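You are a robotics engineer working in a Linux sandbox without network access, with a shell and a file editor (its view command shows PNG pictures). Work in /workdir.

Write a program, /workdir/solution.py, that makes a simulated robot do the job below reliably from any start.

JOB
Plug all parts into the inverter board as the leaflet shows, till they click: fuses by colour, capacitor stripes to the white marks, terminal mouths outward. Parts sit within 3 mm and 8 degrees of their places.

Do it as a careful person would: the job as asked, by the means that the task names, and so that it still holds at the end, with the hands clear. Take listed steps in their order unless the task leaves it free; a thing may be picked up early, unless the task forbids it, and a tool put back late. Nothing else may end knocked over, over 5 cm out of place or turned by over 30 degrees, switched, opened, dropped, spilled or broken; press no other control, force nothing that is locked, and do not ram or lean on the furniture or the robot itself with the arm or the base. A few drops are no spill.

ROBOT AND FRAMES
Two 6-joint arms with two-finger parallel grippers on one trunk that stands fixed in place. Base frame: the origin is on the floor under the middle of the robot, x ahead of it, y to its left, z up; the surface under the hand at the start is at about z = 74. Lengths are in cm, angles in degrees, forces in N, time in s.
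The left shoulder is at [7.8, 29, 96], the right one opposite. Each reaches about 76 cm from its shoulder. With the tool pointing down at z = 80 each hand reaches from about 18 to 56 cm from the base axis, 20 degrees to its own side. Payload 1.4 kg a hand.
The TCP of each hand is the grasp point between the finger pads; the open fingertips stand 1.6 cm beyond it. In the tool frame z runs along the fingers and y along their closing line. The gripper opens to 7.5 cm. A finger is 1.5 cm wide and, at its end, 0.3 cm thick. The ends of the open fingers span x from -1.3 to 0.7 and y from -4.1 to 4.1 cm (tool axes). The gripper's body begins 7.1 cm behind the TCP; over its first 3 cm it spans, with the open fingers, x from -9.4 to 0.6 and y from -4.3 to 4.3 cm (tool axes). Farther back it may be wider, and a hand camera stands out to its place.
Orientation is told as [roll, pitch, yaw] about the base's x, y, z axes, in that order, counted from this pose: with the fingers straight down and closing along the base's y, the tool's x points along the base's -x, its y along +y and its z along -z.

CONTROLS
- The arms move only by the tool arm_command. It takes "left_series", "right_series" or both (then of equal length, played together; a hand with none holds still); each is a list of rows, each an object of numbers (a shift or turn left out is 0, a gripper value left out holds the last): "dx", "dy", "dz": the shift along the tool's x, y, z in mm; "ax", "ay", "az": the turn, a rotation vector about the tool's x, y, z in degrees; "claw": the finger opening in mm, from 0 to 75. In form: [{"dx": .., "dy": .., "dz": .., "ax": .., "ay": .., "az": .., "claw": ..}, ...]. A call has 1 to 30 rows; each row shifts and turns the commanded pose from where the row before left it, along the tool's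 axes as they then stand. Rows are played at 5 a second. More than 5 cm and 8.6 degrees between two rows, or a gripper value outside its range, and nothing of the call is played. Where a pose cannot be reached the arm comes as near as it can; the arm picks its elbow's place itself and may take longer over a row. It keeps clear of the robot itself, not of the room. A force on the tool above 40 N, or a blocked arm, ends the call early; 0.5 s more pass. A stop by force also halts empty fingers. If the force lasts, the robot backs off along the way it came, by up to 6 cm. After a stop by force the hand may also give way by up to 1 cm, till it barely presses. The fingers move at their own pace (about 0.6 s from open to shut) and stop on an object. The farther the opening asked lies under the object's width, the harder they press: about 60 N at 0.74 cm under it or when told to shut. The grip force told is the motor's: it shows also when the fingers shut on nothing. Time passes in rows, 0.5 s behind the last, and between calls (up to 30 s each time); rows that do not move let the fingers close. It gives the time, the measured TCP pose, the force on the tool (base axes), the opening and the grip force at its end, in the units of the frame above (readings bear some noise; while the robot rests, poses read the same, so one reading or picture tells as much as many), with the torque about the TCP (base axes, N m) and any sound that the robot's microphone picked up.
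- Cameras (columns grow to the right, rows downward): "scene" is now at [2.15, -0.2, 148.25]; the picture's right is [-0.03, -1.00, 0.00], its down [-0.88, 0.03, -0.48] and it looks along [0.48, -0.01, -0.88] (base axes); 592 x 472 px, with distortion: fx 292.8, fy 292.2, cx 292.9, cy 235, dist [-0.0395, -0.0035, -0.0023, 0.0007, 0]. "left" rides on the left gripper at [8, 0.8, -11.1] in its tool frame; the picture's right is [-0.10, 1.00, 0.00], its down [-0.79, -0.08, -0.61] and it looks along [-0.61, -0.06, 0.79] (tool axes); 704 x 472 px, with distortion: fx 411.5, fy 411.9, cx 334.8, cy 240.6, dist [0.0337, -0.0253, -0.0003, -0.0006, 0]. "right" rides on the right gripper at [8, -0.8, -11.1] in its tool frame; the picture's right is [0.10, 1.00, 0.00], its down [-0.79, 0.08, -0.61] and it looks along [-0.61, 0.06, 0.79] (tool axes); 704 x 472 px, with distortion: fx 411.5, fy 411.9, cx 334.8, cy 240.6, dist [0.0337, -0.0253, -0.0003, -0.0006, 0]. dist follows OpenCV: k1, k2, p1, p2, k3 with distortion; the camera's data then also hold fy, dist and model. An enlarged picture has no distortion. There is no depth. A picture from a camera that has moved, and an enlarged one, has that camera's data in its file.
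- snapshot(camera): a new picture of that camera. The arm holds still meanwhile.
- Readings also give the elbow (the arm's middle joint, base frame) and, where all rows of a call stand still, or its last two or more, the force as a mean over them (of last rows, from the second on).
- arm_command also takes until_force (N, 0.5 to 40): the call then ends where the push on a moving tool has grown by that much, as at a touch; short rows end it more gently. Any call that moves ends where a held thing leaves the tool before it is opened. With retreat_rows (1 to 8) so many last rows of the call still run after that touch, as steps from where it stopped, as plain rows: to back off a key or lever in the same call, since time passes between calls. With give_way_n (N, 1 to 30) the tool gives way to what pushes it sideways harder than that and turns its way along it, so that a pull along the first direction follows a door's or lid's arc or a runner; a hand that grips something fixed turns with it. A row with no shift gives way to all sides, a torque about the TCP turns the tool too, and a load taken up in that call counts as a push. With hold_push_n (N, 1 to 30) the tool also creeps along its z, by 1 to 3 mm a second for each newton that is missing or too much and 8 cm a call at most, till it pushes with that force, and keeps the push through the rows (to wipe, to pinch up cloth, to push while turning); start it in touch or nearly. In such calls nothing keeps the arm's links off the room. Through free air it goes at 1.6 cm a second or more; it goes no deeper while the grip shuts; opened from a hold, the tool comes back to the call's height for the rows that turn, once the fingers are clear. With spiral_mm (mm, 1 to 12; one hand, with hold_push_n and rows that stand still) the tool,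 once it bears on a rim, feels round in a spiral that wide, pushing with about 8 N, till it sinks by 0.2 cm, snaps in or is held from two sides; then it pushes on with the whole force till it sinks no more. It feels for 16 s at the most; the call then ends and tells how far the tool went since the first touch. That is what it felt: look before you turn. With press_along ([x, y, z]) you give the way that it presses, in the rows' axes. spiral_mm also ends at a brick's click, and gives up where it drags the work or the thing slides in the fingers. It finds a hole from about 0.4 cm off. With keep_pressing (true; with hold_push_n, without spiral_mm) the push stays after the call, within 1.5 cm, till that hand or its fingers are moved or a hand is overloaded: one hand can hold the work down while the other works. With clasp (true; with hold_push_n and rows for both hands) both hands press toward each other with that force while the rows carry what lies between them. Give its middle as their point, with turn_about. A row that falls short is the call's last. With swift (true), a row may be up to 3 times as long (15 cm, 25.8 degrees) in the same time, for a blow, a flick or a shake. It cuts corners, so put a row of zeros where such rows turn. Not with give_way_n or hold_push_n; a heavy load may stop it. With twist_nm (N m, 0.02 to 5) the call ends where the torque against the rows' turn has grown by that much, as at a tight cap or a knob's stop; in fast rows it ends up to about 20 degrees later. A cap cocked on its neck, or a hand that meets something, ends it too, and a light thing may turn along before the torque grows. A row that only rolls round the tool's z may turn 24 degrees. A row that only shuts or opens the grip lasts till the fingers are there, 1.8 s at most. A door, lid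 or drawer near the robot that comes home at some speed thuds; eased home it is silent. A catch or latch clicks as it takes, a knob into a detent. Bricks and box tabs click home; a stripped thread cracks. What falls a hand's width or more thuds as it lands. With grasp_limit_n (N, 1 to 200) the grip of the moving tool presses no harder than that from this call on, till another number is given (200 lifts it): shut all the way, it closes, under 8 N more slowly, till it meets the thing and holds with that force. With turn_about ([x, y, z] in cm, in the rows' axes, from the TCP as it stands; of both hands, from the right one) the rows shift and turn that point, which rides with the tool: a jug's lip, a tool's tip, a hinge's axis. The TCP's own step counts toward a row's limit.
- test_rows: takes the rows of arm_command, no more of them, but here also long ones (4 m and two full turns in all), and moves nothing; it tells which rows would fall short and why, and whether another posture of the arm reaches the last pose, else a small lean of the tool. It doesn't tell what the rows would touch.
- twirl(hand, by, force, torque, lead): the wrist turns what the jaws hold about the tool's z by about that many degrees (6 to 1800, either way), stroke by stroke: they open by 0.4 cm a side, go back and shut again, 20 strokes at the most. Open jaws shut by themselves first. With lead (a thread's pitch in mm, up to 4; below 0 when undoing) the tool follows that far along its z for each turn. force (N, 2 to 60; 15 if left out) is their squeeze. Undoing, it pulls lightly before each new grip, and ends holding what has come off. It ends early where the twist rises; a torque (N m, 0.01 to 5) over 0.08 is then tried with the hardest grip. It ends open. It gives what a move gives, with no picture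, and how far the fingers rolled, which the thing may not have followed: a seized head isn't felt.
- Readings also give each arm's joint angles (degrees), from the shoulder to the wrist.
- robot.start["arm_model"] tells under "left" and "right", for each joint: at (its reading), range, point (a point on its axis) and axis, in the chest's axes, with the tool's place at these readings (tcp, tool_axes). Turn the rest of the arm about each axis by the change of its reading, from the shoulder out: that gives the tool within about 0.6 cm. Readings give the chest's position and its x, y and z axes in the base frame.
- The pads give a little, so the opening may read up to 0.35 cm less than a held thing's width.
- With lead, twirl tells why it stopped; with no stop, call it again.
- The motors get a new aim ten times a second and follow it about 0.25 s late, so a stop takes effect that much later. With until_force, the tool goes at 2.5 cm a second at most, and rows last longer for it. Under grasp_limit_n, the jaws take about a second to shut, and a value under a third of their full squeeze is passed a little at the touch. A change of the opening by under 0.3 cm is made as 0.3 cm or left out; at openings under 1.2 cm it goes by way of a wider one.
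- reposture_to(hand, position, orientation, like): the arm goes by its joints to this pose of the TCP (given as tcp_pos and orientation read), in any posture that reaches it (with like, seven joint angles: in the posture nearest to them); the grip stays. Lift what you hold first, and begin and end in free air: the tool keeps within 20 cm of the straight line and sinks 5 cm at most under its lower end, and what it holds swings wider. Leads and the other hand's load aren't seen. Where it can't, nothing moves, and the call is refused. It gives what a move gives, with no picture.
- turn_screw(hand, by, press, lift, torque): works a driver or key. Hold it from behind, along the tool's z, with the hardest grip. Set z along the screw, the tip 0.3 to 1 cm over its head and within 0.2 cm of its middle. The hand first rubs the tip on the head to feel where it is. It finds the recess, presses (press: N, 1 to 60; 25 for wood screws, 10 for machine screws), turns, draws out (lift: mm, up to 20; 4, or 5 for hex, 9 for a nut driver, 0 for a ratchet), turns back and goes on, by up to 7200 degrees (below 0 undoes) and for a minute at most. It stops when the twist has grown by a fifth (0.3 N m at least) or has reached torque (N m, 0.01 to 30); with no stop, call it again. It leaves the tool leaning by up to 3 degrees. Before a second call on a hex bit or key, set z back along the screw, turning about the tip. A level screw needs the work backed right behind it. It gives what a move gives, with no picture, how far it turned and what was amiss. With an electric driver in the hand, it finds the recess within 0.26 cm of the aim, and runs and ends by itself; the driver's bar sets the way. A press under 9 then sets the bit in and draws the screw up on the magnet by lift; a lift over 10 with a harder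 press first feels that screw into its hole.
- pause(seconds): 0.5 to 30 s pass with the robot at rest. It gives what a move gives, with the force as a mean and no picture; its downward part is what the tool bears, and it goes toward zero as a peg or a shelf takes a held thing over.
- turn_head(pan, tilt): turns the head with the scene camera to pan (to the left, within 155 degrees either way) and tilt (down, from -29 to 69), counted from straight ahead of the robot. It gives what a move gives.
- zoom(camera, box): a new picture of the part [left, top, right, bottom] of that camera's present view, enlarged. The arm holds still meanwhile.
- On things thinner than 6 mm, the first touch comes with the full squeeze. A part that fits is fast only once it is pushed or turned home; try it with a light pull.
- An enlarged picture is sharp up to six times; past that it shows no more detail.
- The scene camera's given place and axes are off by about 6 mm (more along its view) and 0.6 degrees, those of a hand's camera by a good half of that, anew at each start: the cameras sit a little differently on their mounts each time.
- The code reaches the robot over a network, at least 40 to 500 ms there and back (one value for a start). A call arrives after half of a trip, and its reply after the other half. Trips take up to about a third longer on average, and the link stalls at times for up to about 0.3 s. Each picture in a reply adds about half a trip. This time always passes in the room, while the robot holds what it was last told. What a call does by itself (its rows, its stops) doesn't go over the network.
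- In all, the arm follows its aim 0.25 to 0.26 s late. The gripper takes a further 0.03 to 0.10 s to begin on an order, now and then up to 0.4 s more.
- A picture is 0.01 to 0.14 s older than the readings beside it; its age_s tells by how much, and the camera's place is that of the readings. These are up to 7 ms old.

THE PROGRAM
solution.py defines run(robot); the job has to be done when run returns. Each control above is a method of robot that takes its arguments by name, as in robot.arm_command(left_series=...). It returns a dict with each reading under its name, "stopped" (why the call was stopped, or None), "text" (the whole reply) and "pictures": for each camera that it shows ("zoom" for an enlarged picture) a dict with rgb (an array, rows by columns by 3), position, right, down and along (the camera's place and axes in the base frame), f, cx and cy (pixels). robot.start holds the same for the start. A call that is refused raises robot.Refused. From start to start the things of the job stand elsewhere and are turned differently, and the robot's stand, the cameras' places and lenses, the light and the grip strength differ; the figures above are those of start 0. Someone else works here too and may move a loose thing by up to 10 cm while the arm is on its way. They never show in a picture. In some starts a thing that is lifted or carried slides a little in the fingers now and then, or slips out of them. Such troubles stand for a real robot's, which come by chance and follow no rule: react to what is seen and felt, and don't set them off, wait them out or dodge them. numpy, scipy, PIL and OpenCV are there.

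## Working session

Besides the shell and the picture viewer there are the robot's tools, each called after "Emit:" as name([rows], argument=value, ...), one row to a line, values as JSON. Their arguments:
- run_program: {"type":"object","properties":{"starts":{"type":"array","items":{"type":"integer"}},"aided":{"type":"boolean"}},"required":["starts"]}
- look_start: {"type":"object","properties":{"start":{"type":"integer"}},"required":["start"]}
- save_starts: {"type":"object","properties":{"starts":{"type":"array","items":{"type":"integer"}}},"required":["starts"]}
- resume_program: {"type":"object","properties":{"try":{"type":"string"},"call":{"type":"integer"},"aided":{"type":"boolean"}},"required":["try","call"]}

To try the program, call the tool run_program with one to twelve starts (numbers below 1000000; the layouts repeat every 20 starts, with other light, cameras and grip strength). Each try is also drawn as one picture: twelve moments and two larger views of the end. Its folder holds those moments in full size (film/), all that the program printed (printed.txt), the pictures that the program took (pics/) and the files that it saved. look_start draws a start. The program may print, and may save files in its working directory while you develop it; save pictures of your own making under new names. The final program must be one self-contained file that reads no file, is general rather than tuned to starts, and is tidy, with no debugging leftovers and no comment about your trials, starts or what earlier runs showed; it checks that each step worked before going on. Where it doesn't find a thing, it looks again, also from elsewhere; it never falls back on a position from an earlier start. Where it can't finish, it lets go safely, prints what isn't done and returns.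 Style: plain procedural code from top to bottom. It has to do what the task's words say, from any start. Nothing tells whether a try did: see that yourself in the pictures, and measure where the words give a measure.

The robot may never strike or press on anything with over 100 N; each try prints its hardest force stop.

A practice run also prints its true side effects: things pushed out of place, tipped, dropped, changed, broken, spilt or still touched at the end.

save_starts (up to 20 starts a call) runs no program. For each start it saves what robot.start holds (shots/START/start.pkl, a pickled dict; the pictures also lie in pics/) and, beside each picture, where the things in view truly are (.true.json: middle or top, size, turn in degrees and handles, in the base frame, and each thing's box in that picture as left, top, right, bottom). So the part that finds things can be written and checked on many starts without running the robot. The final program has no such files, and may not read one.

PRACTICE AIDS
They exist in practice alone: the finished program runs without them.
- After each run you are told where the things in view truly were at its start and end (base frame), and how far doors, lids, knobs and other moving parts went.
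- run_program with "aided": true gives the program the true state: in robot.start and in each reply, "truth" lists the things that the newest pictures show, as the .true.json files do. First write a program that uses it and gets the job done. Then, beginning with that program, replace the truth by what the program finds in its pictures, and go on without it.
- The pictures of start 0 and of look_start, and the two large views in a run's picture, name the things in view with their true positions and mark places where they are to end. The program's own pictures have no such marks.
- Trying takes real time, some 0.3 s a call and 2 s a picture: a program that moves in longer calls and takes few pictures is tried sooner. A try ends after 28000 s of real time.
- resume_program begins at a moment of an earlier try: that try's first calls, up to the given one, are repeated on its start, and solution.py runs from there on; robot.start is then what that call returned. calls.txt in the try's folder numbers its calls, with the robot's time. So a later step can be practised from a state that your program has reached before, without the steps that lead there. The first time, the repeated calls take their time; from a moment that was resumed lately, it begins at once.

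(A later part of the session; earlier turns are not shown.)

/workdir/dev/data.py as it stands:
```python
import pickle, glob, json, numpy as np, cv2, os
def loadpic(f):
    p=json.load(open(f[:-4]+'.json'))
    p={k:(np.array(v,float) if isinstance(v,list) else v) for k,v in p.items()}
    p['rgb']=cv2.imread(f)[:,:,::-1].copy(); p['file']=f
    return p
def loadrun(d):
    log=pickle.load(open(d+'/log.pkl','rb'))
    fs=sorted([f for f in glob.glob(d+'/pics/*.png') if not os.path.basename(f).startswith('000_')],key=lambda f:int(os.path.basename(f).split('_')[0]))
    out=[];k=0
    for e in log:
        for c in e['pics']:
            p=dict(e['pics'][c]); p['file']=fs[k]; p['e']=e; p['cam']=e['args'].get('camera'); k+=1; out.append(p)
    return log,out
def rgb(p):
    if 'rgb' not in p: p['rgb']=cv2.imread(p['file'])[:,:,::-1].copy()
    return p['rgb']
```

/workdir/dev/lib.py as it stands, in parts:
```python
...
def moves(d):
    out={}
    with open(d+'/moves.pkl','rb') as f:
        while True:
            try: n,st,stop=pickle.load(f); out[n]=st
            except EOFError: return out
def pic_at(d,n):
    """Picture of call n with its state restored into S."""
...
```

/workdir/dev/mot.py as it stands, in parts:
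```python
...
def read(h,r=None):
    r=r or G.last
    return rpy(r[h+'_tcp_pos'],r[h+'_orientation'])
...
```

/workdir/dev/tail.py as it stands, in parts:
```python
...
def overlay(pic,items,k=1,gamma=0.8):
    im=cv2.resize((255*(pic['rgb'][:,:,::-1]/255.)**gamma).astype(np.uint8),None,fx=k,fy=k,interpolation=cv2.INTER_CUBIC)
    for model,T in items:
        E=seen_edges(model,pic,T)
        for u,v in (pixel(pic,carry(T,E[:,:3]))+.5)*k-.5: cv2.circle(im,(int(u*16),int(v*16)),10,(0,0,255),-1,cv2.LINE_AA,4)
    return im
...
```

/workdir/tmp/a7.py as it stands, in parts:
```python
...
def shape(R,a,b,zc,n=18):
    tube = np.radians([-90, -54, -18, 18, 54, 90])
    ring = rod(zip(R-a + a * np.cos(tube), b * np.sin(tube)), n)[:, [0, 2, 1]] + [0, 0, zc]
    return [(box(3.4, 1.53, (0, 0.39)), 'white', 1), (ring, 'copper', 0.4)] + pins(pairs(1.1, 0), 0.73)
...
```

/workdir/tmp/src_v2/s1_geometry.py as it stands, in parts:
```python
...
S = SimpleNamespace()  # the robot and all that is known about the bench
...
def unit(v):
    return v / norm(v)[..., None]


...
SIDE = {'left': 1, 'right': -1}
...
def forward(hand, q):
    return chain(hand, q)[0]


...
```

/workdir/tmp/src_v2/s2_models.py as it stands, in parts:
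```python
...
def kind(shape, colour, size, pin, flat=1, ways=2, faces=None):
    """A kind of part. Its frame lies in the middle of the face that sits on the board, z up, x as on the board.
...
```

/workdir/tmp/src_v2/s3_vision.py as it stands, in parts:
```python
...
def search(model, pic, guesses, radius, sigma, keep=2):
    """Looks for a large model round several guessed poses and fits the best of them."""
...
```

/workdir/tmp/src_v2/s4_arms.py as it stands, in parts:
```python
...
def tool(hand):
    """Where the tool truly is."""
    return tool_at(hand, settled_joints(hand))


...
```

View /workdir/tmp/m.png

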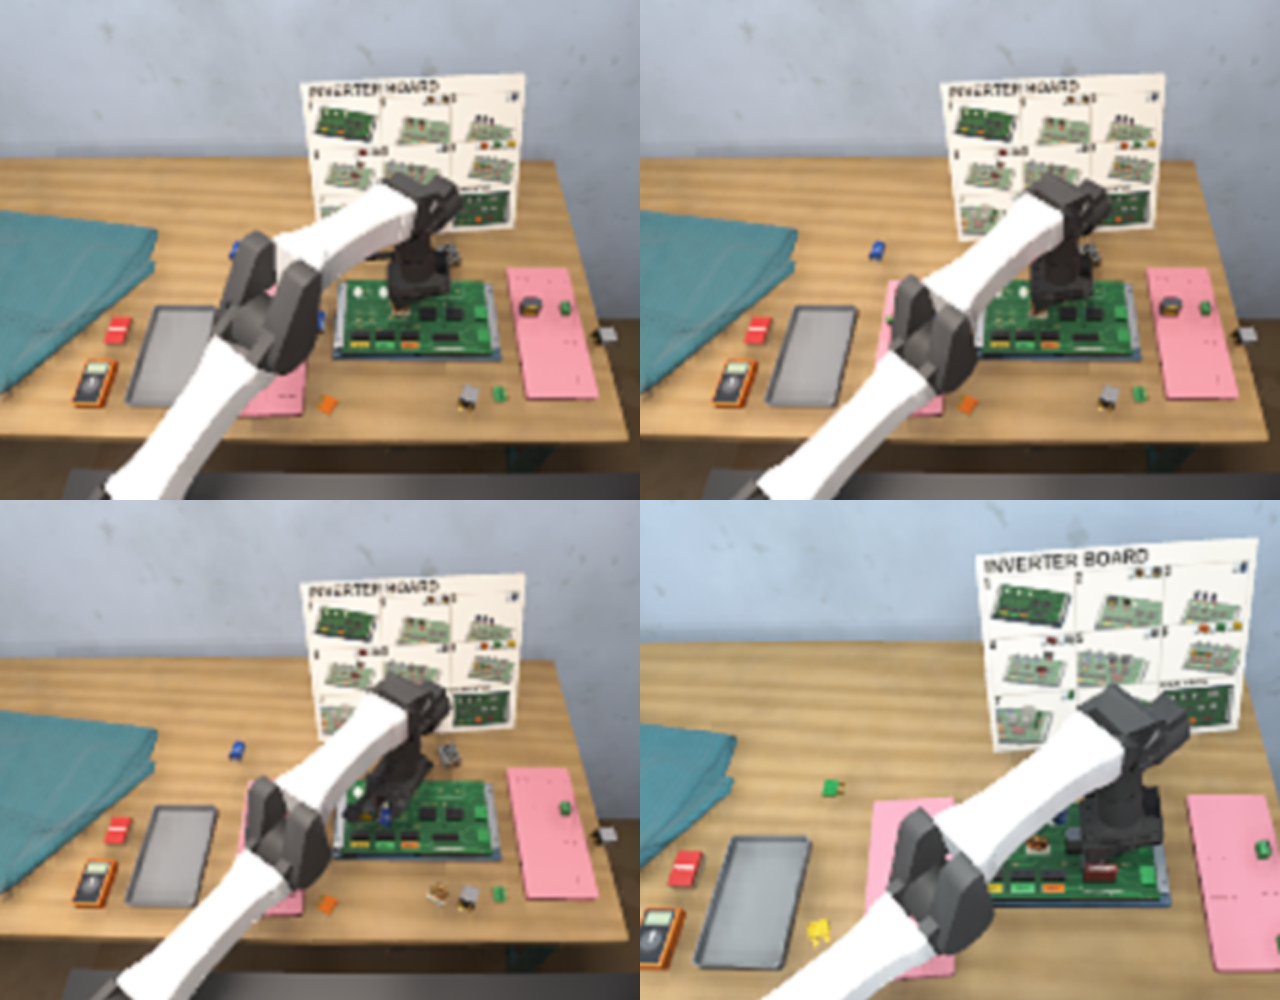

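```bash
cd /workdir; export OMP_NUM_THREADS=1; cat > tmp/c2.py <<'E'
import pickle,sys,numpy as np
np.set_printoptions(precision=2,suppress=True,linewidth=200)
d,h,a,b=sys.argv[1],sys.argv[2],int(sys.argv[3]),int(sys.argv[4])
f=open(d+'/moves.pkl','rb'); pq=None
F=lambda v:' '.join('%5.1f'%x for x in v)
while True:
    try: n,st,stop=pickle.load(f)
    except EOFError: break
    q,aim,g,Fo=st[h]
    if a<=n<=b: print(n,'q',F(q),'| dq',F(q-pq),'| aim-q',F(aim-q),'| F',np.round(Fo).astype(int),'STOP' if stop else '')
    pq=q
E
python3 tmp/c2.py runs/020_start5 right 254 292; grep ABOVE runs/020_start5/out.txt | sed -n 9,15p | cut -c1-130; python3 tmp/c2.py runs/020_start14 left 305 328;  grep ABOVE runs/020_start14/out.txt | grep -E "^\[3[012]" | cut -c1-130
```

```text
254 q -60.8   4.3  95.6  79.9  90.3   0.2 | dq  -0.0   0.0   0.0   0.6   0.5  -0.2 | aim-q  -0.6  -0.6   0.0   0.7   0.4  -0.7 | F [ 2 -2  0] 
255 q -60.8   4.4  95.6  79.9  90.3   0.2 | dq  -0.0   0.0  -0.0   0.0  -0.0   0.0 | aim-q  -0.6  -0.7   0.0   0.6   0.4  -0.7 | F [ 2 -2  0] 
257 q -60.9   4.3  95.7  79.9  90.3   0.2 | dq  -0.0  -0.0   0.0  -0.0   0.0  -0.0 | aim-q  -0.6  -0.6  -0.0   0.6   0.4  -0.7 | F [ 3 -1  1] 
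258 q -60.9   4.3  95.7  79.9  90.3   0.2 | dq  -0.0  -0.0   0.0   0.0   0.0  -0.0 | aim-q  -0.6  -0.6  -0.0   0.6   0.4  -0.7 | F [ 2 -2  1] 
259 q -60.9   4.3  95.7  80.0  90.3   0.2 | dq  -0.0  -0.0   0.0   0.0   0.0  -0.0 | aim-q  -0.6  -0.6  -0.0   0.6   0.4  -0.7 | F [ 3 -2  1] 
260 q -60.9   4.3  95.7  80.0  90.3   0.1 | dq  -0.0  -0.0   0.0   0.0   0.0  -0.1 | aim-q  -0.6  -0.6  -0.0   0.6   0.4  -0.6 | F [ 2 -2  0] 
261 q -60.9   4.3  95.7  80.0  90.3   0.1 | dq  -0.0  -0.0   0.0   0.0   0.0  -0.0 | aim-q  -0.5  -0.6  -0.1   0.6   0.4  -0.6 | F [ 2 -1  0] 
263 q -61.0   4.3  95.8  80.0  90.3   0.1 | dq  -0.1  -0.0   0.0  -0.0  -0.0   0.0 | aim-q  -0.4  -0.6  -0.1   0.6   0.4  -0.6 | F [ 2 -2  0] 
264 q -61.0   4.3  95.8  80.0  90.3   0.1 | dq   0.0   0.0   0.0   0.0   0.0   0.0 | aim-q  -0.4  -0.6  -0.1   0.6   0.4  -0.6 | F [ 2 -2  1] 
266 q -61.0   4.2  95.8  80.0  90.3   0.1 | dq  -0.0  -0.0   0.0  -0.0   0.0  -0.0 | aim-q  -0.4  -0.5  -0.1   0.6   0.4  -0.6 | F [ 1 -2  0] 
267 q -61.0   4.2  95.8  80.0  90.3   0.1 | dq  -0.0  -0.0   0.0   0.0   0.0  -0.0 | aim-q  -0.4  -0.5  -0.1   0.6   0.4  -0.6 | F [ 2 -2  0] 
269 q -61.0   4.2  95.8  80.0  90.3   0.1 | dq  -0.0  -0.0   0.0   0.0   0.0  -0.0 | aim-q  -0.4  -0.5  -0.1   0.6   0.4  -0.6 | F [ 1 -2  0] 
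270 q -61.0   4.2  95.8  80.0  90.3   0.1 | dq   0.0  -0.0  -0.0  -0.0  -0.0   0.0 | aim-q  -0.4  -0.5  -0.1   0.6   0.4  -0.6 | F [ 2 -2  0] 
272 q -61.0   4.2  95.8  80.0  90.3   0.1 | dq  -0.0  -0.0   0.0   0.0   0.0  -0.0 | aim-q  -0.4  -0.5  -0.1   0.6   0.4  -0.6 | F [ 1 -1  0] 
273 q -61.0   4.2  95.8  80.0  90.3   0.1 | dq   0.0   0.0   0.0   0.0   0.0   0.0 | aim-q  -0.4  -0.5  -0.1   0.6   0.4  -0.6 | F [ 2 -2  1] 
275 q -61.0   4.2  95.8  80.0  90.3   0.1 | dq  -0.0  -0.0   0.0   0.0   0.0  -0.0 | aim-q  -0.4  -0.5  -0.1   0.6   0.4  -0.6 | F [ 2 -1 -1] 
276 q -61.0   4.2  95.8  80.0  90.3   0.1 | dq  -0.0  -0.0   0.0   0.0   0.0  -0.0 | aim-q  -0.4  -0.5  -0.1   0.6   0.4  -0.6 | F [ 2 -2  0] 
278 q -61.1   4.2  95.8  80.0  90.3   0.1 | dq  -0.0  -0.0  -0.0  -0.0  -0.0   0.0 | aim-q  -0.4  -0.5  -0.1   0.6   0.4  -0.6 | F [ 1 -2  0] 
279 q -61.1   4.2  95.8  80.0  90.3   0.1 | dq   0.0   0.0   0.0   0.0   0.0   0.0 | aim-q  -0.4  -0.5  -0.1   0.6   0.4  -0.6 | F [ 2 -1  0] 
280 q -61.1   4.2  95.8  80.0  90.3   0.1 | dq  -0.0  -0.0   0.0  -0.0   0.0  -0.0 | aim-q  -0.3  -0.5  -0.2   0.6   0.4  -0.6 | F [ 2 -1  0] 
281 q -61.1   4.2  95.8  80.0  90.3   0.1 | dq   0.0   0.0   0.0   0.0   0.0   0.0 | aim-q  -0.3  -0.5  -0.2   0.6   0.4  -0.6 | F [ 1 -2  1] 
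282 q -61.1   4.2  95.8  80.0  90.4   0.1 | dq   0.0  -0.0   0.0   0.0   0.1   0.0 | aim-q  -0.4  -0.5  -0.2   0.6   0.3  -0.6 | F [ 2 -2  0] 
283 q -61.1   4.2  95.9  80.0  90.4   0.1 | dq   0.0  -0.0   0.0   0.0  -0.0   0.0 | aim-q  -0.4  -0.5  -0.2   0.6   0.3  -0.6 | F [ 1 -1  0] 
284 q -61.1   4.1  95.9  80.0  90.4   0.1 | dq   0.0  -0.0   0.0  -0.0   0.0  -0.0 | aim-q  -0.4  -0.4  -0.2   0.6   0.3  -0.6 | F [ 1 -1  1] 
285 q -61.1   4.1  95.9  80.0  90.4   0.1 | dq   0.0   0.0   0.0   0.0   0.0   0.0 | aim-q  -0.4  -0.4  -0.2   0.6   0.3  -0.6 | F [ 1 -1  0] 
286 q -61.1   4.1  95.9  80.0  90.4   0.1 | dq  -0.0  -0.0  -0.0   0.0   0.0  -0.0 | aim-q  -0.4  -0.4  -0.2   0.6   0.3  -0.6 | F [ 2 -1  1] 
287 q -61.1   4.1  95.9  80.0  90.4   0.1 | dq   0.0   0.0   0.0   0.0   0.0   0.0 | aim-q  -0.4  -0.4  -0.2   0.6   0.3  -0.6 | F [ 2 -1  0] 
289 q -61.1   4.1  95.9  80.0  90.4   0.1 | dq  -0.0  -0.0   0.0   0.0   0.0  -0.0 | aim-q  -0.4  -0.4  -0.2   0.6   0.3  -0.6 | F [1 0 0] 
290 q -61.1   4.1  95.9  80.0  90.4   0.1 | dq   0.0  -0.0   0.0   0.0  -0.0   0.0 | aim-q  -0.4  -0.4  -0.2   0.6   0.3  -0.6 | F [ 1 -1  0] 
291 q -61.1   4.1  95.9  80.0  90.4   0.1 | dq  -0.0  -0.0   0.0   0.0   0.0  -0.0 | aim-q  -0.3  -0.4  -0.2   0.6   0.3  -0.6 | F [ 1 -1  0] 
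[256 493s]  ABOVE 0 aim [0.00 .00] place [-.50 -.21 1.91 .02 .68 .14] seat [0.26 -.08 -.06 -.13 .09 -.19] lean 30.33 u [-1.00 .05]
[262 502s]  ABOVE 1 aim [0.00 .00] place [-.48 -.38 .89 -.56 .67 .10] seat [0.26 -.01 .03 -.15 .02 -.16] lean 30.40 u [-1.00 .05]
[265 506s]  ABOVE 2 aim [0.00 .00] place [-.32 -.35 .92 -.98 .59 .04] seat [0.25 .06 .03 -.07 .03 -.15] lean 30.51 u [-1.00 .05]
[268 510s]  ABOVE 3 aim [0.00 .00] place [-.30 -.19 .95 -.57 .77 .14] seat [0.27 .02 .01 -.15 -.02 -.20] lean 30.72 u [-1.00 .05]
[271 515s]  ABOVE 4 aim [0.00 .00] place [-.29 -.38 .91 -.98 .66 -.03] seat [0.26 .06 .01 -.08 .06 -.15] lean 30.80 u [-1.00 .05]
[274 519s]  ABOVE 5 aim [0.00 .00] place [-.25 -.20 .91 -.56 .54 .08] seat [0.26 .03 -.00 -.12 -.02 -.19] lean 31.00 u [-1.00 .05]
[277 523s]  ABOVE 6 aim [0.00 .00] place [-.17 -.19 1.40 -.49 .42 .09] seat [0.26 .00 .00 -.14 -.00 -.19] lean 31.12 u [-1.00 .05]
305 q  16.3  30.8 109.6  16.5  85.3 -10.9 | dq  -0.1  -2.0  -0.8   2.8   0.0  -0.1 | aim-q   0.1  -1.6  -1.3   0.8  -0.0   0.1 | F [ 0  0 -4] 
307 q  37.4  70.1  30.8  55.4  90.9   6.0 | dq  21.1  39.3 -78.8  38.9   5.6  16.9 | aim-q   0.1   0.7  -0.2  -0.4   0.5   0.7 | F [-10   8   0] 
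308 q  37.3  69.6  36.2  50.8  90.8   6.0 | dq  -0.1  -0.5   5.4  -4.6  -0.1  -0.0 | aim-q   0.0  -1.6   0.0  -0.6   0.1   0.1 | F [ 9 -8 -1] 
310 q  36.6  72.2  27.0  57.4  90.8   5.9 | dq  -0.7   2.6  -9.2   6.6  -0.0  -0.1 | aim-q  -0.3   2.4  -4.1   1.7   0.1   0.0 | F [-9  6 -1] 
311 q  37.0  72.1  31.4  53.3  90.8   6.0 | dq   0.4  -0.1   4.4  -4.1   0.0   0.1 | aim-q   0.4   0.2  -0.8  -0.1   0.1  -0.1 | F [ 8 -6  2] 
313 q  37.1  74.4  21.5  59.4  91.0   6.1 | dq   0.1   2.3  -9.9   6.1   0.2   0.1 | aim-q   0.6   3.7  -5.8   3.4   0.7   0.8 | F [-13  10   2] 
314 q  37.2  73.5  27.2  55.1  91.0   6.2 | dq   0.1  -0.9   5.7  -4.3  -0.0   0.1 | aim-q   0.5  -1.2   0.1  -0.3   0.1   0.7 | F [ 8 -5 -1] 
316 q  37.1  73.6  27.6  53.5  90.4   6.1 | dq  -0.1   0.1   0.4  -1.6  -0.6  -0.1 | aim-q   0.1  -0.3  -0.6  -0.1  -0.5   0.1 | F [ 6 -5  0] 
317 q  37.0  73.3  29.1  53.0  90.2   6.1 | dq  -0.1  -0.3   1.5  -0.5  -0.2   0.0 | aim-q   0.0   0.1  -1.7   1.5  -0.7   0.0 | F [-2  2  0] 
318 q  37.0  74.0  28.5  53.8  90.0   6.1 | dq  -0.0   0.7  -0.6   0.8  -0.2  -0.0 | aim-q   0.0  -0.9   0.4  -0.8  -0.7   0.0 | F [ 6 -3  1] 
319 q  37.0  73.0  28.9  52.8  89.9   6.0 | dq  -0.0  -0.9   0.4  -0.9  -0.1  -0.1 | aim-q  -0.0   0.8  -0.6  -0.1  -0.7   0.1 | F [-6  4 -1] 
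320 q  37.0  73.7  29.1  52.7  89.9   6.1 | dq   0.0   0.7   0.2  -0.2   0.0   0.1 | aim-q  -0.0   3.1   0.5   1.3  -0.0  -0.1 | F [-2  2  6] 
321 q  37.0  73.6  29.8  52.3  89.8   6.1 | dq   0.0  -0.1   0.7  -0.4  -0.1   0.0 | aim-q   0.1   4.9   3.7   2.1   0.2  -0.1 | F [ 4 -4 14] 
323 q  37.0  72.5  31.0  51.7  89.9   6.0 | dq  -0.0  -1.1   1.2  -0.6   0.1  -0.1 | aim-q   0.0   1.1  -1.2   0.6  -0.1   0.1 | F [ 8 -5  4] 
324 q  37.2  73.5  25.7  75.5  91.0   6.1 | dq   0.2   1.0  -5.3  23.8   1.1   0.1 | aim-q   0.3   6.6 -15.4  12.2   0.5   0.8 | F [-5  4 -2] 
325 q  37.1  74.2  26.9  58.0  91.3   6.3 | dq  -0.1   0.7   1.2 -17.5   0.3   0.2 | aim-q   0.1   2.4  -3.8  -2.1  -0.4   0.6 | F [-31  23   1] 
327 q  36.7  75.1  26.2  59.8  90.6   6.2 | dq  -0.4   0.8  -0.7   1.7  -0.7  -0.1 | aim-q  -0.7   5.4 -15.9  27.9  -0.9  -1.1 | F [-4  3  0] STOP
[309 555s]  ABOVE 0 aim [0.00 .00] place [-.26 -.75 .75 -.71 .43 -.18] seat [0.03 .47 .12 -.03 .04 .20] lean 19.13 u [-.56 -.83]
[312 560s]  ABOVE 1 aim [0.00 .00] place [-.62 -.34 .74 -.90 .44 .01] seat [0.35 .49 .18 -.01 .03 -.03] lean 19.04 u [-.56 -.83]
[315 565s]  ABOVE 2 aim [0.00 .00] place [-.24 -.14 1.30 .06 -.07 .07] seat [0.46 .65 .17 -.15 .14 .02] lean 19.91 u [-.56 -.83]
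[326 585s]  ABOVE 3 aim [-.04 -.04] place [-.99 -1.39 .57 -1.77 2.28 .45] seat [0.17 .91 .27 -.66 -.01 -.05] lean 16.81 u [-.56 -.
```

```bash
cd /workdir; export OMP_NUM_THREADS=1; cat > tmp/c3.py <<'E'
exec(open('/workdir/dev/lib.py').read())
import re
for d in sys.argv[1:]:
    M=moves(d); print(d); seen=set()
    for l in open(d+'/out.txt'):
        m=re.search(r'\[(\d+) .*ABOVE (\d+) aim .*place \[(.*?)\] seat \[(.*?)\]',l)
        if not m: continue
        n=int(m[1]); pl=np.array(m[3].split(),float); se=np.array(m[4].split(),float)
        h=pickle.load(open(d+'/p%04d.pkl'%n,'rb'))[0]['camera']; k=max(i for i in M if i<n); q,aim,_,F=M[k][h]
        if pl[2]<1.15: continue
        key=(h,int(q[2]/4),int(q[0]/3))
        if key in seen: continue
        seen.add(key)
        T=forward(h,q); r=unit(T[:2,3]-[6,30*SIDE[h]]); w=np.array([se[1],-se[0]])
        print(n,h[0],'q3 %3.0f'%q[2],'rad %5.2f tan %5.2f z %5.2f'%(w@r,w@[-r[1],r[0]],se[2]),'trail',' '.join('%4.1f'%x for x in aim-q))
E
python3 tmp/c3.py runs/020_start14 runs/020_start5
```

```text
runs/020_start14
92 l q3  45 rad  0.21 tan -0.07 z  0.00 trail -0.5  0.6  1.2 -1.4  0.8  0.8
105 l q3  45 rad  0.24 tan -0.18 z  0.02 trail  0.2  1.3 -0.0 -0.4  0.0 -0.0
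137 l q3  40 rad  0.33 tan -0.06 z -0.00 trail  0.1  1.3  0.9 -1.9  0.7  0.7
145 l q3  36 rad  0.39 tan -0.10 z  0.04 trail  0.1  1.0  0.8 -1.8 -0.1  0.7
155 l q3  31 rad  0.53 tan -0.07 z  0.10 trail  0.0 -1.7  1.5 -1.0 -0.2  0.1
160 l q3  25 rad  1.08 tan -0.08 z  0.18 trail  0.2  2.6 -3.4  1.1  0.0  0.6
223 l q3  18 rad  0.18 tan -0.15 z -0.28 trail  0.4  4.6 -7.3 10.1  0.6  0.6
226 l q3  24 rad  0.98 tan -0.20 z  0.21 trail  0.4  6.6 -13.4 12.1  0.1  0.0
260 r q3  43 rad  0.14 tan -0.03 z  0.10 trail  0.4  0.9  1.2 -1.4  0.8 -0.4
272 r q3  45 rad  0.17 tan -0.19 z  0.14 trail  0.0  0.3  0.1 -0.8  0.8  0.1
315 l q3  27 rad  0.80 tan  0.03 z  0.17 trail  0.5 -1.2  0.1 -0.3  0.1  0.7
333 l q3  35 rad  0.35 tan  0.02 z -0.01 trail  0.4 -0.4  1.9 -1.5  0.5  0.0
374 l q3  30 rad  0.61 tan  0.00 z  0.06 trail  0.4 -1.2 -0.4  0.3 -0.5 -0.6
414 l q3  56 rad  0.10 tan  0.19 z  0.03 trail -0.1  1.6  0.8 -1.1 -0.8 -0.2
450 r q3  45 rad  0.21 tan -0.06 z  0.27 trail -0.5  1.3  0.8 -1.1  0.8  0.5
521 l q3  34 rad  0.25 tan -0.04 z  0.17 trail -0.0 -2.2  1.6 -1.5  0.1 -0.0
runs/020_start5
89 r q3  59 rad  0.07 tan  0.02 z -0.06 trail -0.4  1.4  0.4 -0.3 -0.3  0.5
124 l q3  77 rad  0.04 tan -0.03 z -0.03 trail -0.4  1.4 -0.0 -0.3  1.1  0.6
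149 r q3  55 rad  0.03 tan -0.12 z -0.02 trail  0.3 -1.5 -0.1  0.0  0.3 -0.4
167 l q3  56 rad  0.08 tan  0.07 z -0.08 trail  0.4  1.4  0.4 -0.3  0.9  0.7
194 l q3  55 rad  0.10 tan  0.10 z -0.00 trail  0.1 -2.0  1.4 -1.2  0.0  0.0
225 r q3  52 rad  0.10 tan -0.04 z  0.04 trail  0.3  1.2  0.9 -0.8  0.8  0.5
256 l q3  44 rad  0.13 tan -0.24 z -0.06 trail -0.1  2.3 -0.7 -0.3 -1.1  0.5
311 l q3  47 rad  0.09 tan -0.16 z -0.05 trail -0.1  1.8 -0.5 -0.9 -0.0 -0.0
374 l q3  57 rad  0.06 tan  0.00 z -0.04 trail  0.2  1.9 -1.1  0.4  0.2 -0.6
477 r q3  74 rad  0.05 tan  0.02 z -0.04 trail -0.3  1.5  0.0 -0.0  0.1  0.7
519 l q3  37 rad  0.27 tan -0.22 z  0.02 trail  0.7  1.7  0.7 -2.2  0.1  0.1
535 l q3  35 rad  0.23 tan  0.06 z  0.05 trail -0.2 -1.0 -0.3 -1.0 -0.1  0.5
547 l q3  30 rad  0.40 tan -0.13 z  0.07 trail -0.0 -1.5  0.4 -0.5 -0.1  0.5
559 l q3  27 rad  0.73 tan  0.02 z  0.11 trail  0.0 -1.8  1.6 -0.9 -0.8  0.4
608 l q3  38 rad  0.22 tan -0.16 z  0.00 trail -0.3  1.6  0.3 -2.0 -0.5  0.0
661 l q3  66 rad  0.05 tan -0.12 z -0.03 trail  0.1  1.6  0.1 -0.2 -0.1 -0.6
703 r q3  81 rad  0.06 tan  0.04 z -0.03 trail  0.0  1.1  0.4 -0.5  0.7  0.2
771 r q3  79 rad  0.10 tan  0.08 z -0.02 trail -0.6  1.2  0.8 -0.5 -0.6 -0.9
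780 r q3  76 rad -0.07 tan -0.05 z  0.36 trail  0.5  1.3  1.0 -1.1  0.0  0.0
816 r q3  77 rad  0.11 tan  0.08 z  0.01 trail  0.5  1.6  0.5 -1.2  0.4  0.4
855 r q3  86 rad  0.05 tan -0.13 z -0.01 trail -0.6  0.9  1.1 -0.8 -0.2  0.0
871 r q3 101 rad  0.01 tan -0.09 z -0.02 trail  0.1  0.8  0.8 -0.3  0.6  0.1
```

```bash
cd /workdir; sed -n '/def chain/,$p' src/s1_geometry.py; grep -n "LOW\|HIGH" src/s1_geometry.py | head -3; cat src/s5_room.py
```

```text
def chain(hand, q):
    """Tool pose, joint places and joint axes at the six joint angles q."""
    s = SIDE[hand]
    places = np.array([[6, 30 * s, 96], [8, 30 * s, 96], [8, 30 * s, 122.4], [32.5, 30 * s, 128.4],
                       [32.5, 30 * s, 121], [32.5, 30 * s, 121]])
    axes = np.array([[0., 0, -s], [0, 1, 0], [0, 1, 0], [0, 1, 0], [s, 0, 0], [0, 0, s]])
    T = np.eye(4)
    for j, angle in enumerate(q - np.array([0, 0, 90, 90, 90, 0])):
        R = rot(axes[j] * angle)
        link = pose(places[j] - R @ places[j], R)
        places[j], axes[j] = carry(T, places[j]), T[:3, :3] @ axes[j]
        T = T @ link
    return T @ pose([28.1, 30 * s, 104.37], DOWN), places, axes


def forward(hand, q):
    return chain(hand, q)[0]


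def inverse(hand, T):
    """Joint angles for a tool pose, or for a stack of them. Out of reach, the elbow's angle is out of range."""
    s, x, z = SIDE[hand], T[..., :3, 0], T[..., :3, 2]
    wrist = T[..., :3, 3] - 16.63 * z - 4.4 * x - [6, 30 * s, 96]
    swing = np.arctan2(wrist[..., 1], wrist[..., 0])
    cos, sin = np.cos(swing), np.sin(swing)
    pitch = np.arctan2(-z[..., 0] * cos - z[..., 1] * sin, -z[..., 2])
    out = np.hypot(wrist[..., 0], wrist[..., 1]) - 2 + 7.4 * np.sin(pitch)
    up = wrist[..., 2] + 7.4 * np.cos(pitch)
    upper, fore = 26.4, np.hypot(24.5, 6)
    c = (out ** 2 + up ** 2 - upper ** 2 - fore ** 2) / (2 * upper * fore)
    bend = np.arccos(np.clip(c, -1, 1))
    shoulder = np.arctan2(out, up) - np.arctan2(fore * np.sin(bend), upper + fore * np.cos(bend))
    elbow = np.where(c > 1, -c, bend + np.arctan2(6, 24.5))
    axis = np.stack([cos * np.cos(pitch), sin * np.cos(pitch), -np.sin(pitch)], -1)
    roll = np.arctan2(-(axis * T[..., :3, 1]).sum(-1), -(axis * x).sum(-1))
    lean = np.arcsin(np.clip(z[..., 1] * cos - z[..., 0] * sin, -1, 1))
    return np.degrees(np.stack([-s * swing, shoulder, elbow, np.pi + pitch - shoulder - elbow,
                                np.pi / 2 + s * lean, s * roll], -1))


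def slack(q):
    """How far the nearest joint is from its end; an almost straight elbow counts as at its end."""
    return np.minimum(np.minimum(q - LOW, HIGH - q).min(-1), q[..., 2] - 16)


def joint_twists(hand, q, frame):
    """How a frame fixed to the tool is nudged by one degree of each joint (6 x 6)."""
    tool, places, axes = chain(hand, q)
    T = tool @ frame
    return np.c_[np.radians(np.cross(axes, T[:3, 3] - places)) @ T[:3, :3], axes @ T[:3, :3]].T
95:LOW = np.array([-148., -88, 10, -88, 12, -118])
96:HIGH = np.array([173., 118, 175, 88, 168, 118])
141:    return np.minimum(np.minimum(q - LOW, HIGH - q).min(-1), q[..., 2] - 16)


# ---------------------------------------------------------------- keeping clear of things
# An obstacle is a box: (pose of its middle, half sizes, name). A hand is a set of balls: rows of place and radius.

def block(T, *spans, name=''):
    corners = box(*spans)
    return T @ pose(corners.mean(0)), np.ptp(corners, axis=0) / 2, name


STAND = ((-20, 16.4), 84, (80.2, 86.4))  # the robot's stand reaches over the bench
UNKNOWN = block(np.eye(4), (0, 200), 400, (0, TABLE_Z + 6), name='all that may stand on the bench')


def part_blocks(part_kind, T, name=''):
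    size = part_kind.size
    ends = part_kind.model.corners[part_kind.model.corners[:, 2] < -0.1]
    return [block(T, size[0], size[1], (0, size[2]), name=name),
            block(T, *zip(ends.min(0)[:2], ends.max(0)[:2]), (-part_kind.pin, 0), name=name)]


def finger_balls():
    """One finger, measured from the edge of the gap."""
    balls = []
    table = np.array([(z, *x, *y) for z, x, y in FINGER[::-1]])
    for z in (1.5, 1.0, 0.4, -0.3, -1.33, -2.4, -3.6, -5.2, -7.1):
        back, front, inner, outer = (np.interp(z, table[:, 0], column) for column in table[:, 1:].T)
        for x in np.linspace(back, front, 3 if z > 0 else 4 if z > -3 else 5):
            balls += [(x, y, z, 0.035 * (1.5 - z)) for y in (inner, outer)]
    return np.array(balls)


FINGER_BALLS = finger_balls()
BODY_BALLS = np.array([(x, y, -8.7, 1.9) for x in (-8, -5.4, -2.8, -0.3) for y in (-4, -1.4, 1.4, 4)]
                      + [(-4.4, 0, -12.5, 3.8), (-4.4, 0, -16.6, 4.4), (1.5, 0, -12.6, 1.6), (4.5, 0, -12.6, 1.6),
                         (8.6, 0, -12, 2.3)])
HAND_BALLS = np.vstack([FINGER_BALLS, FINGER_BALLS * [1, -1, 1, 1], BODY_BALLS])
JAW = np.repeat([0.5, -0.5, 0], [len(FINGER_BALLS), len(FINGER_BALLS), len(BODY_BALLS)])[:, None] * [0, 1, 0, 0]


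def hand_balls(opening):
    return HAND_BALLS + np.multiply.outer(opening, JAW)


def placed(T, balls):
    """Balls carried to a pose, or to each of a stack of poses."""
    points = balls[..., :3] @ np.swapaxes(T[..., :3, :3], -1, -2) + T[..., None, :3, 3]
    return np.concatenate([points, np.broadcast_to(balls[..., 3:], (*points.shape[:-1], 1))], -1)


def arm_balls(hand, q):
    """The links above the hand."""
    _, places, axes = chain(hand, true_joints(hand, q))
    centres = [places[2] + (places[3] - places[2]) * share for share in (0, 0.25, 0.5, 0.75, 1)]
    return placed(stand(hand), np.c_[centres + [places[4] + 4 * axes[4], places[4] - 4 * axes[4]],
                                     [6, 4.5, 4.5, 4.5, 4.6, 3.7, 3.7]])


def part_balls(part_kind):
    """Points all over a part, in its own frame."""
    (w, t, h), pin = part_kind.size, part_kind.pin
    points = itertools.product(np.linspace(-w / 2, w / 2, 3), (-t / 2, 0, t / 2), (0, h / 2, h))
    tips = part_kind.model.corners[part_kind.model.corners[:, 2] < 0.01 - pin]
    points = np.vstack([list(points), box(*zip(tips.min(0)[:2], tips.max(0)[:2]), (-pin,))])
    return np.c_[points, np.zeros(len(points))]


def clearance(balls, blocks):
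    """The least distance between a set of balls (or each of a stack of sets) and the boxes; below 0 they overlap."""
    balls = balls.astype(np.float32)
    frames, halves = (np.array([b[k] for b in blocks], np.float32) for k in (0, 1))
    x, y, z = (abs(balls[..., :3] @ frames[:, :3, k].T - (frames[:, :3, k] * frames[:, :3, 3]).sum(1)) - halves[:, k]
               for k in range(3))
    outside = np.sqrt(np.maximum(x, 0) ** 2 + np.maximum(y, 0) ** 2 + np.maximum(z, 0) ** 2)
    return (outside + np.minimum(np.maximum(np.maximum(x, y), z), 0) - balls[..., 3:]).min((-1, -2))


def near(blocks, point, distance):
    return [b for b in blocks if clearance(np.r_[point, 0][None], [b]) < distance]


def apart(a, b):
    """The least distance between two sets of balls, or between the sets of two stacks."""
    a, b = a[..., :, None, :], b[..., None, :, :]
    return (norm(a[..., :3] - b[..., :3]) - a[..., 3] - b[..., 3]).min((-1, -2))


def obstacles(skip=None):
    blocks = list(S.fixtures)
    for part in S.parts:
        if part is not skip and part.pose is not None and part.hand is None:
            blocks += part_blocks(part.kind, part.pose, part.name)
    return blocks


def held_by(hand):
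    return next((part for part in S.parts if part.hand == hand), None)


def carried_balls(hand, opening):
    """The hand and what it holds, in the tool frame."""
    part = held_by(hand)
    return np.vstack([hand_balls(opening)] + ([placed(part.hold, part_balls(part.kind))] if part else []))


def path_room(hand, path, balls, blocks, other):
    """How much room is to spare along a path of joint angles. Less is asked for close to its two ends."""
    samples = [path[0]]
    for a, b in zip(path, path[1:]):
        count = int((abs(b - a) * [1, 1, 0.8, 0.5, 0.4, 0.3]).max() / 2.5) + 1
        samples += [a + (b - a) * (k + 1) / count for k in range(count)]
    ends, least = [tool_at(hand, path[0]), tool_at(hand, path[-1])], 99.
    for q in samples[1:-1]:
        T = tool_at(hand, q)
        away = min(norm(T[:3, 3] - end[:3, 3]) + 0.1 * norm(offset(end, T)[3:]) for end in ends)
        all_balls = np.vstack([placed(T, balls), arm_balls(hand, q)])
        room = min(clearance(all_balls, blocks), apart(all_balls[::2], other) - 0.5)
        least = min(least, room - min(0.3 + 0.3 * away, 2.2))
        if least < -1:
            break
    return least


def route(hand, goal, opening):
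    """A path of joint angles to the goal that keeps clear of everything: straight, or by one or two waypoints."""
    start, rest = joints(hand), OTHER[hand]
    balls, blocks = carried_balls(hand, opening), obstacles()
    other = np.vstack([placed(tool(rest), carried_balls(rest, gap(rest))), arm_balls(rest, joints(rest))])
    rng = np.random.default_rng(0)

    def raised(q, height):
        return rough_joints(hand, pose([0, 0, height]) @ tool_at(hand, q))

    paths = [[]]
    for height in (2, 4, 7, 11):
        paths += [[raised((start + goal) / 2, height)], [raised(start, height)], [raised(goal, height)],
                  [raised(start, height), raised(goal, height)]]
    for spread in np.linspace(0.2, 1.5, 150):
        shift = rng.normal(size=6) * [15, 15, 20, 30, 25, 40] * spread + np.array([0, -12, 5, 0, 0, 0]) * spread
        paths.append([start + (goal - start) * share + shift for share in ((0.5,), (0.1, 0.9))[rng.integers(2)]])
    best = (-99, None)
    for vias in paths:
        if all(slack(q) > 1.5 for q in vias):
            room = path_room(hand, [start] + vias + [goal], balls, blocks, other)
            best = max(best, (room, vias), key=lambda b: b[0])
            if room > 0:
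                break
    if best[0] < -0.9:
        raise Trouble('no clear way for the %s arm' % hand)
    return best[1] + [goal]


def allowed(hand, poses):
    """Whether the arm's own guard lets it reach these poses so close to the stand."""
    if clearance(placed(np.array(poses), hand_balls(7.5)), [S.stand]).min() > 3:
        return True
    aims = [S.aim[hand], (S.aim[hand] + solve(hand, poses[0])) / 2] + [solve(hand, T) for T in poses]
    rows = [row(offset(forward(hand, a), forward(hand, b))) for a, b in zip(aims, aims[1:])]
    return "robot's body" not in call('test_rows', **{hand + '_series': rows})['text']


def travel(hand, goal, claw=None, rest=2):
    """Takes the arm through free air to a true pose or to given joint angles."""
    if S.adrift[hand]:
        anchor(hand)
    goal = solve(hand, goal) if np.ndim(goal) == 2 else np.array(goal, float)
    if slack(goal) < -1:
        raise Trouble('the %s arm does not reach that far' % hand)
    path = route(hand, goal, max(gap(hand), claw or 0))
    last = goal - ([joints(hand)] + path)[-2]
    way = np.clip(last / 1.5, -1, 1)
    path[-1] = goal + way * np.where(way > 0, *S.lag[hand])
    slow = path[-1] - last * min(0.5, 2.5 / max(abs(last).max(), 0.1))
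    play(hand, path[:-1] + [slow, path[-1]], claw, rest)
    if rest and abs(joints(hand) - goal).max() > 4:
        S.adrift[hand] = True
        raise Trouble('the %s arm did not arrive' % hand)
    if rest > 2:
        learn_lag(hand, last)


PARKED = np.array([-61., 5, 95, 80, 90, 0])


def park(hand, claw=None):
    if abs(joints(hand) - PARKED).max() > 5:
        travel(hand, PARKED, claw, rest=0)
```

```bash
cd /workdir; grep -vE "held |ways|moved|half way" runs/020_start14/out.txt | sed -n '/===== heat sink/,$p' | cut -c1-130 | head -30; grep "found driver" runs/020_start14/out.txt | head -1;  grep -B7 "TROUBLE the grip" runs/020_start5/out.txt runs/020_start3/out.txt -h | grep -v "held \|ways" | cut -c1-140; ls runs/020_start14/o*examine* | tail -5
```

```text
[535 977s] ===== heat sink True took 136 real 1232
[535 977s] FETCH driver left cost 15.41 at [62 -1.56 75] lean 30.48 w 4.40
[538 982s] TROUBLE the driver is not where it was
[545 992s]   gone choke
[552 992s]   found driver 1.00 [62 -1.56 75] up [0.01 1.00 -.01] yaw -102
[552 992s]   found choke 0.93 [33 -7.49 75] up [-.01 1.00 -.02] yaw 60
[552 992s]   survey done; missing set()
[552 992s] FETCH driver left cost 15.44 at [62 -1.56 75] lean 30.48 w 4.40
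[554 1015s]   examine driver 0.43 [0.06 -.01 -.28 .22 .23 -.69]
[554 1015s] FETCH driver left cost 14.49 at [62 -1.68 75] lean 40.71 w 4.40
[556 1020s] TROUBLE the driver is not where it was
[571 1032s]   found driver 0.88 [62 -1.56 75] up [0.01 1.00 -.01] yaw -102
[571 1032s]   survey done; missing set()
[571 1032s] FETCH driver left cost 15.58 at [62 -1.56 75] lean 30.48 w 4.40
[573 1055s]   examine driver 0.03 [-.32 .03 2.61 .92 -180 -.02]
[573 1055s] TROUBLE the driver is not where it was
[586 1064s]   found driver 0.76 [62 -1.58 75] up [0.01 1.00 -.01] yaw -102
[586 1064s]   survey done; missing set()
[586 1064s] FETCH driver left cost 16.21 at [62 -1.58 75] lean 30.41 w 4.40
[588 1086s] TROUBLE the driver is not where it was
[601 1095s]   missing {'driver'}
[607 1130s]   text: stopped in row 11 (right hand): the arm was blocked (arm near the robot's body); the commanded pose is now the
[622 1192s]   found driver 0.64 [62 -1.58 75] up [0.01 1.00 -.01] yaw -102
[622 1192s]   survey done; missing set()
[622 1192s] FETCH driver left cost 15.94 at [62 -1.58 75] lean 30.44 w 4.40
[624 1206s] TROUBLE the driver is not where it was
[625 1208s] ===== driver False took 232 real 1557
[627 1215s]   inspect heat sink 0.80 0.80
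[628 1215s]   inspect heat sink 0.80 0.79
[69 95s]   found driver 1.12 [62 -1.56 75] up [0.01 1.00 -.01] yaw -102
[486 856s]  PRESS 22 snap F=[-2 -2 24]
[489 860s] ===== relay True took 71 real 1124
[489 860s] FETCH relay right cost 4.56 at [58 -27 75] lean 10.26 w 2.78
[491 865s]   examine relay 1.17 [0.05 .04 -.14 .14 .66 -.78]
[493 870s]   half way [-.11 -.02 -.22 .16 -.09 -.11] F=[-3  0  2] open 5.30
[494 872s]   close_in [-.63 -.06 -.35 .12 -1.29 -.22] F=[-5  0  2]
[494 872s]   gripped 5.30 of 2.78
[496 874s] TROUBLE the grip on the relay missed
--
[670 1148s] FETCH orange fuse left cost 0.52 at [31 -6.00 76] lean 0.00 w 0.86
[672 1150s]   examine orange fuse 1.03 [0.10 .40 -.71 87 -.55 .15]
[672 1150s] FETCH orange fuse left cost 4.19 at [31 -6.10 74] lean 2.58 w 2.90
[674 1156s]   examine orange fuse 1.07 [-.08 -.07 -.23 .22 .20 -.37]
[675 1158s]   half way [-.04 -.03 .01 -.11 -.00 .12] F=[0 0 2] open 5.41
[676 1160s]   close_in [-.15 -.06 -.61 .15 -.06 -.05] F=[0 0 7]
[676 1160s]   gripped 5.41 of 2.90
[678 1163s] TROUBLE the grip on the orange fuse missed
--
[234 505s]   inspect capacitor 0.85 0.61
[234 505s]   inspect capacitor 0.85 0.63
[234 505s] FETCH heat sink right cost 5.53 at [57 -9.80 75] lean 11.97 w 4.60
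[236 512s]   examine heat sink 0.96 [-.23 .15 .23 .49 -.06 -.10]
[238 518s]   half way [-.10 .17 -.22 -.36 -.36 -.15] F=[-8 -3  2] open 7.12
[239 520s]   close_in [-.36 .26 -.41 -.74 -.69 .34] F=[-4 -2  1]
[239 520s]   gripped 7.12 of 4.60
[241 523s] TROUBLE the grip on the heat sink missed
runs/020_start14/o0301_examine.jpg
runs/020_start14/o0428_examine.jpg
runs/020_start14/o0474_examine.jpg
runs/020_start14/o0554_examine.jpg
runs/020_start14/o0573_examine.jpg
```

```bash
cd /workdir; export OMP_NUM_THREADS=1; cat > tmp/c4.py <<'E'
exec(open('/workdir/dev/lib.py').read())
d=sys.argv[1]; ims=[]
for n in map(int,sys.argv[2:]):
    p=pic_at(d,n); print(n,p['file'])
    ims.append(cv2.resize(overlay(p,[(q.kind.model,q.pose if q.hand is None else tool(q.hand)@q.hold) for q in S.parts if (q.pose is not None or q.hand) and not q.seated]),None,fx=.9,fy=.9,interpolation=cv2.INTER_AREA))
h=max(i.shape[0] for i in ims); w=max(i.shape[1] for i in ims)
ims=[cv2.copyMakeBorder(i,0,h-i.shape[0],0,w-i.shape[1],0) for i in ims]
if len(ims)%2: ims.append(ims[0]*0)
cv2.imwrite('tmp/m.png',np.vstack([np.hstack(ims[i:i+2]) for i in range(0,len(ims),2)]))
E
ls runs/020_start14/p05[3-9]*.pkl | xargs -n1 basename | tr '\n' ' '; python3 tmp/c4.py runs/020_start14 538 554 556 573; python3 tmp/c2.py runs/020_start5 right 490 495;  python3 tmp/c2.py runs/020_start3 right 235 240; python3 tmp/c2.py runs/020_start5 left 673 677
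```

```text
p0538.pkl p0541.pkl p0542.pkl p0543.pkl p0544.pkl p0545.pkl p0546.pkl p0547.pkl p0548.pkl p0549.pkl p0550.pkl p0551.pkl p0552.pkl p0554.pkl p0556.pkl p0560.pkl p0561.pkl p0562.pkl p0563.pkl p0564.pkl p0565.pkl p0566.pkl p0567.pkl p0568.pkl p0569.pkl p0570.pkl p0571.pkl p0573.pkl p0576.pkl p0577.pkl p0578.pkl p0579.pkl p0580.pkl p0581.pkl p0582.pkl p0583.pkl p0584.pkl p0585.pkl p0586.pkl p0588.pkl p0591.pkl p0592.pkl p0593.pkl p0594.pkl p0595.pkl p0596.pkl p0597.pkl p0598.pkl p0599.pkl 538 runs/020_start14/pics/591_left.png
554 runs/020_start14/pics/607_left.png
556 runs/020_start14/pics/609_left.png
573 runs/020_start14/pics/626_left.png
490 q   2.3  63.8  47.0  56.9  87.8  -1.9 | dq -34.6  17.8 -24.9  -4.5  -0.3  49.1 | aim-q  -0.1   1.2   0.9  -0.6  -0.4   0.5 | F [ 0 -1  2] 
492 q   1.7  65.9  45.2  56.7  86.5  -2.4 | dq  -0.6   2.1  -1.8  -0.2  -1.3  -0.5 | aim-q  -0.4   0.8   0.3  -0.8  -0.7  -0.4 | F [-10   0   1] 
493 q   1.8  67.7  45.5  55.3  86.6  -2.2 | dq   0.1   1.8   0.3  -1.4   0.1   0.2 | aim-q  -0.0   0.9   1.0  -0.8  -0.2   0.6 | F [-3  0  2] 
494 q   1.8  69.6  44.5  53.1  86.5  -2.3 | dq  -0.0   1.9  -1.0  -2.2  -0.1  -0.1 | aim-q   0.0   1.2  -0.6  -0.1  -0.6   0.2 | F [-5  0  2] 
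495 q   1.8  69.6  44.5  53.1  86.5  -2.3 | dq  -0.0   0.0  -0.0  -0.0   0.0  -0.0 | aim-q   0.0   1.2  -0.6  -0.1  -0.6   0.2 | F [-6  0  1] 
235 q  22.2  68.0  40.1  61.7  95.6  43.2 | dq  83.3  63.5 -53.9 -18.7   5.4  43.1 | aim-q  -0.2   0.9  -0.1  -0.7   0.7   0.5 | F [-11  -4   1] 
237 q  21.0  68.4  39.9  62.5  95.0  42.4 | dq  -1.3   0.4  -0.2   0.8  -0.6  -0.8 | aim-q  -0.2   2.1  -1.6   1.2  -0.5  -0.6 | F [-4 -2  1] 
238 q  20.9  70.9  38.6  61.0  95.3  42.1 | dq  -0.1   2.6  -1.3  -1.5   0.3  -0.3 | aim-q  -0.3   1.6  -1.2  -0.5   0.7  -0.5 | F [-8 -3  2] 
239 q  20.5  72.7  38.0  59.3  95.2  42.2 | dq  -0.3   1.7  -0.6  -1.7  -0.1   0.1 | aim-q  -0.2   2.2  -1.4   0.0   0.1  -0.2 | F [-4 -2  1] 
240 q  20.5  72.7  38.0  59.3  95.2  42.2 | dq  -0.0   0.0  -0.0  -0.0   0.0   0.0 | aim-q  -0.2   2.2  -1.4   0.1   0.1  -0.2 | F [-4  0  2] 
673 q  51.7  50.7  73.8  53.1  86.0  57.4 | dq  -7.7   0.2   3.1  -2.8  -2.3  82.1 | aim-q  -0.4   1.1   0.9  -1.0  -0.9   0.4 | F [ 0 -1  2] 
675 q  51.5  52.9  74.9  49.8  86.3  57.5 | dq  -0.2   2.2   1.1  -3.3   0.3   0.1 | aim-q  -0.4   1.0   1.2  -1.1   0.7   0.5 | F [0 0 2] 
676 q  51.7  53.7  75.5  48.1  86.2  57.6 | dq   0.3   0.8   0.6  -1.7  -0.1   0.1 | aim-q  -0.2   1.6   1.7  -2.0   0.0   0.6 | F [0 0 7] 
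677 q  51.7  53.7  75.5  48.1  86.2  57.6 | dq   0.0   0.0  -0.0  -0.0   0.0   0.0 | aim-q  -0.2   1.5   1.7  -2.0   0.0   0.6 | F [0 1 6] 
```

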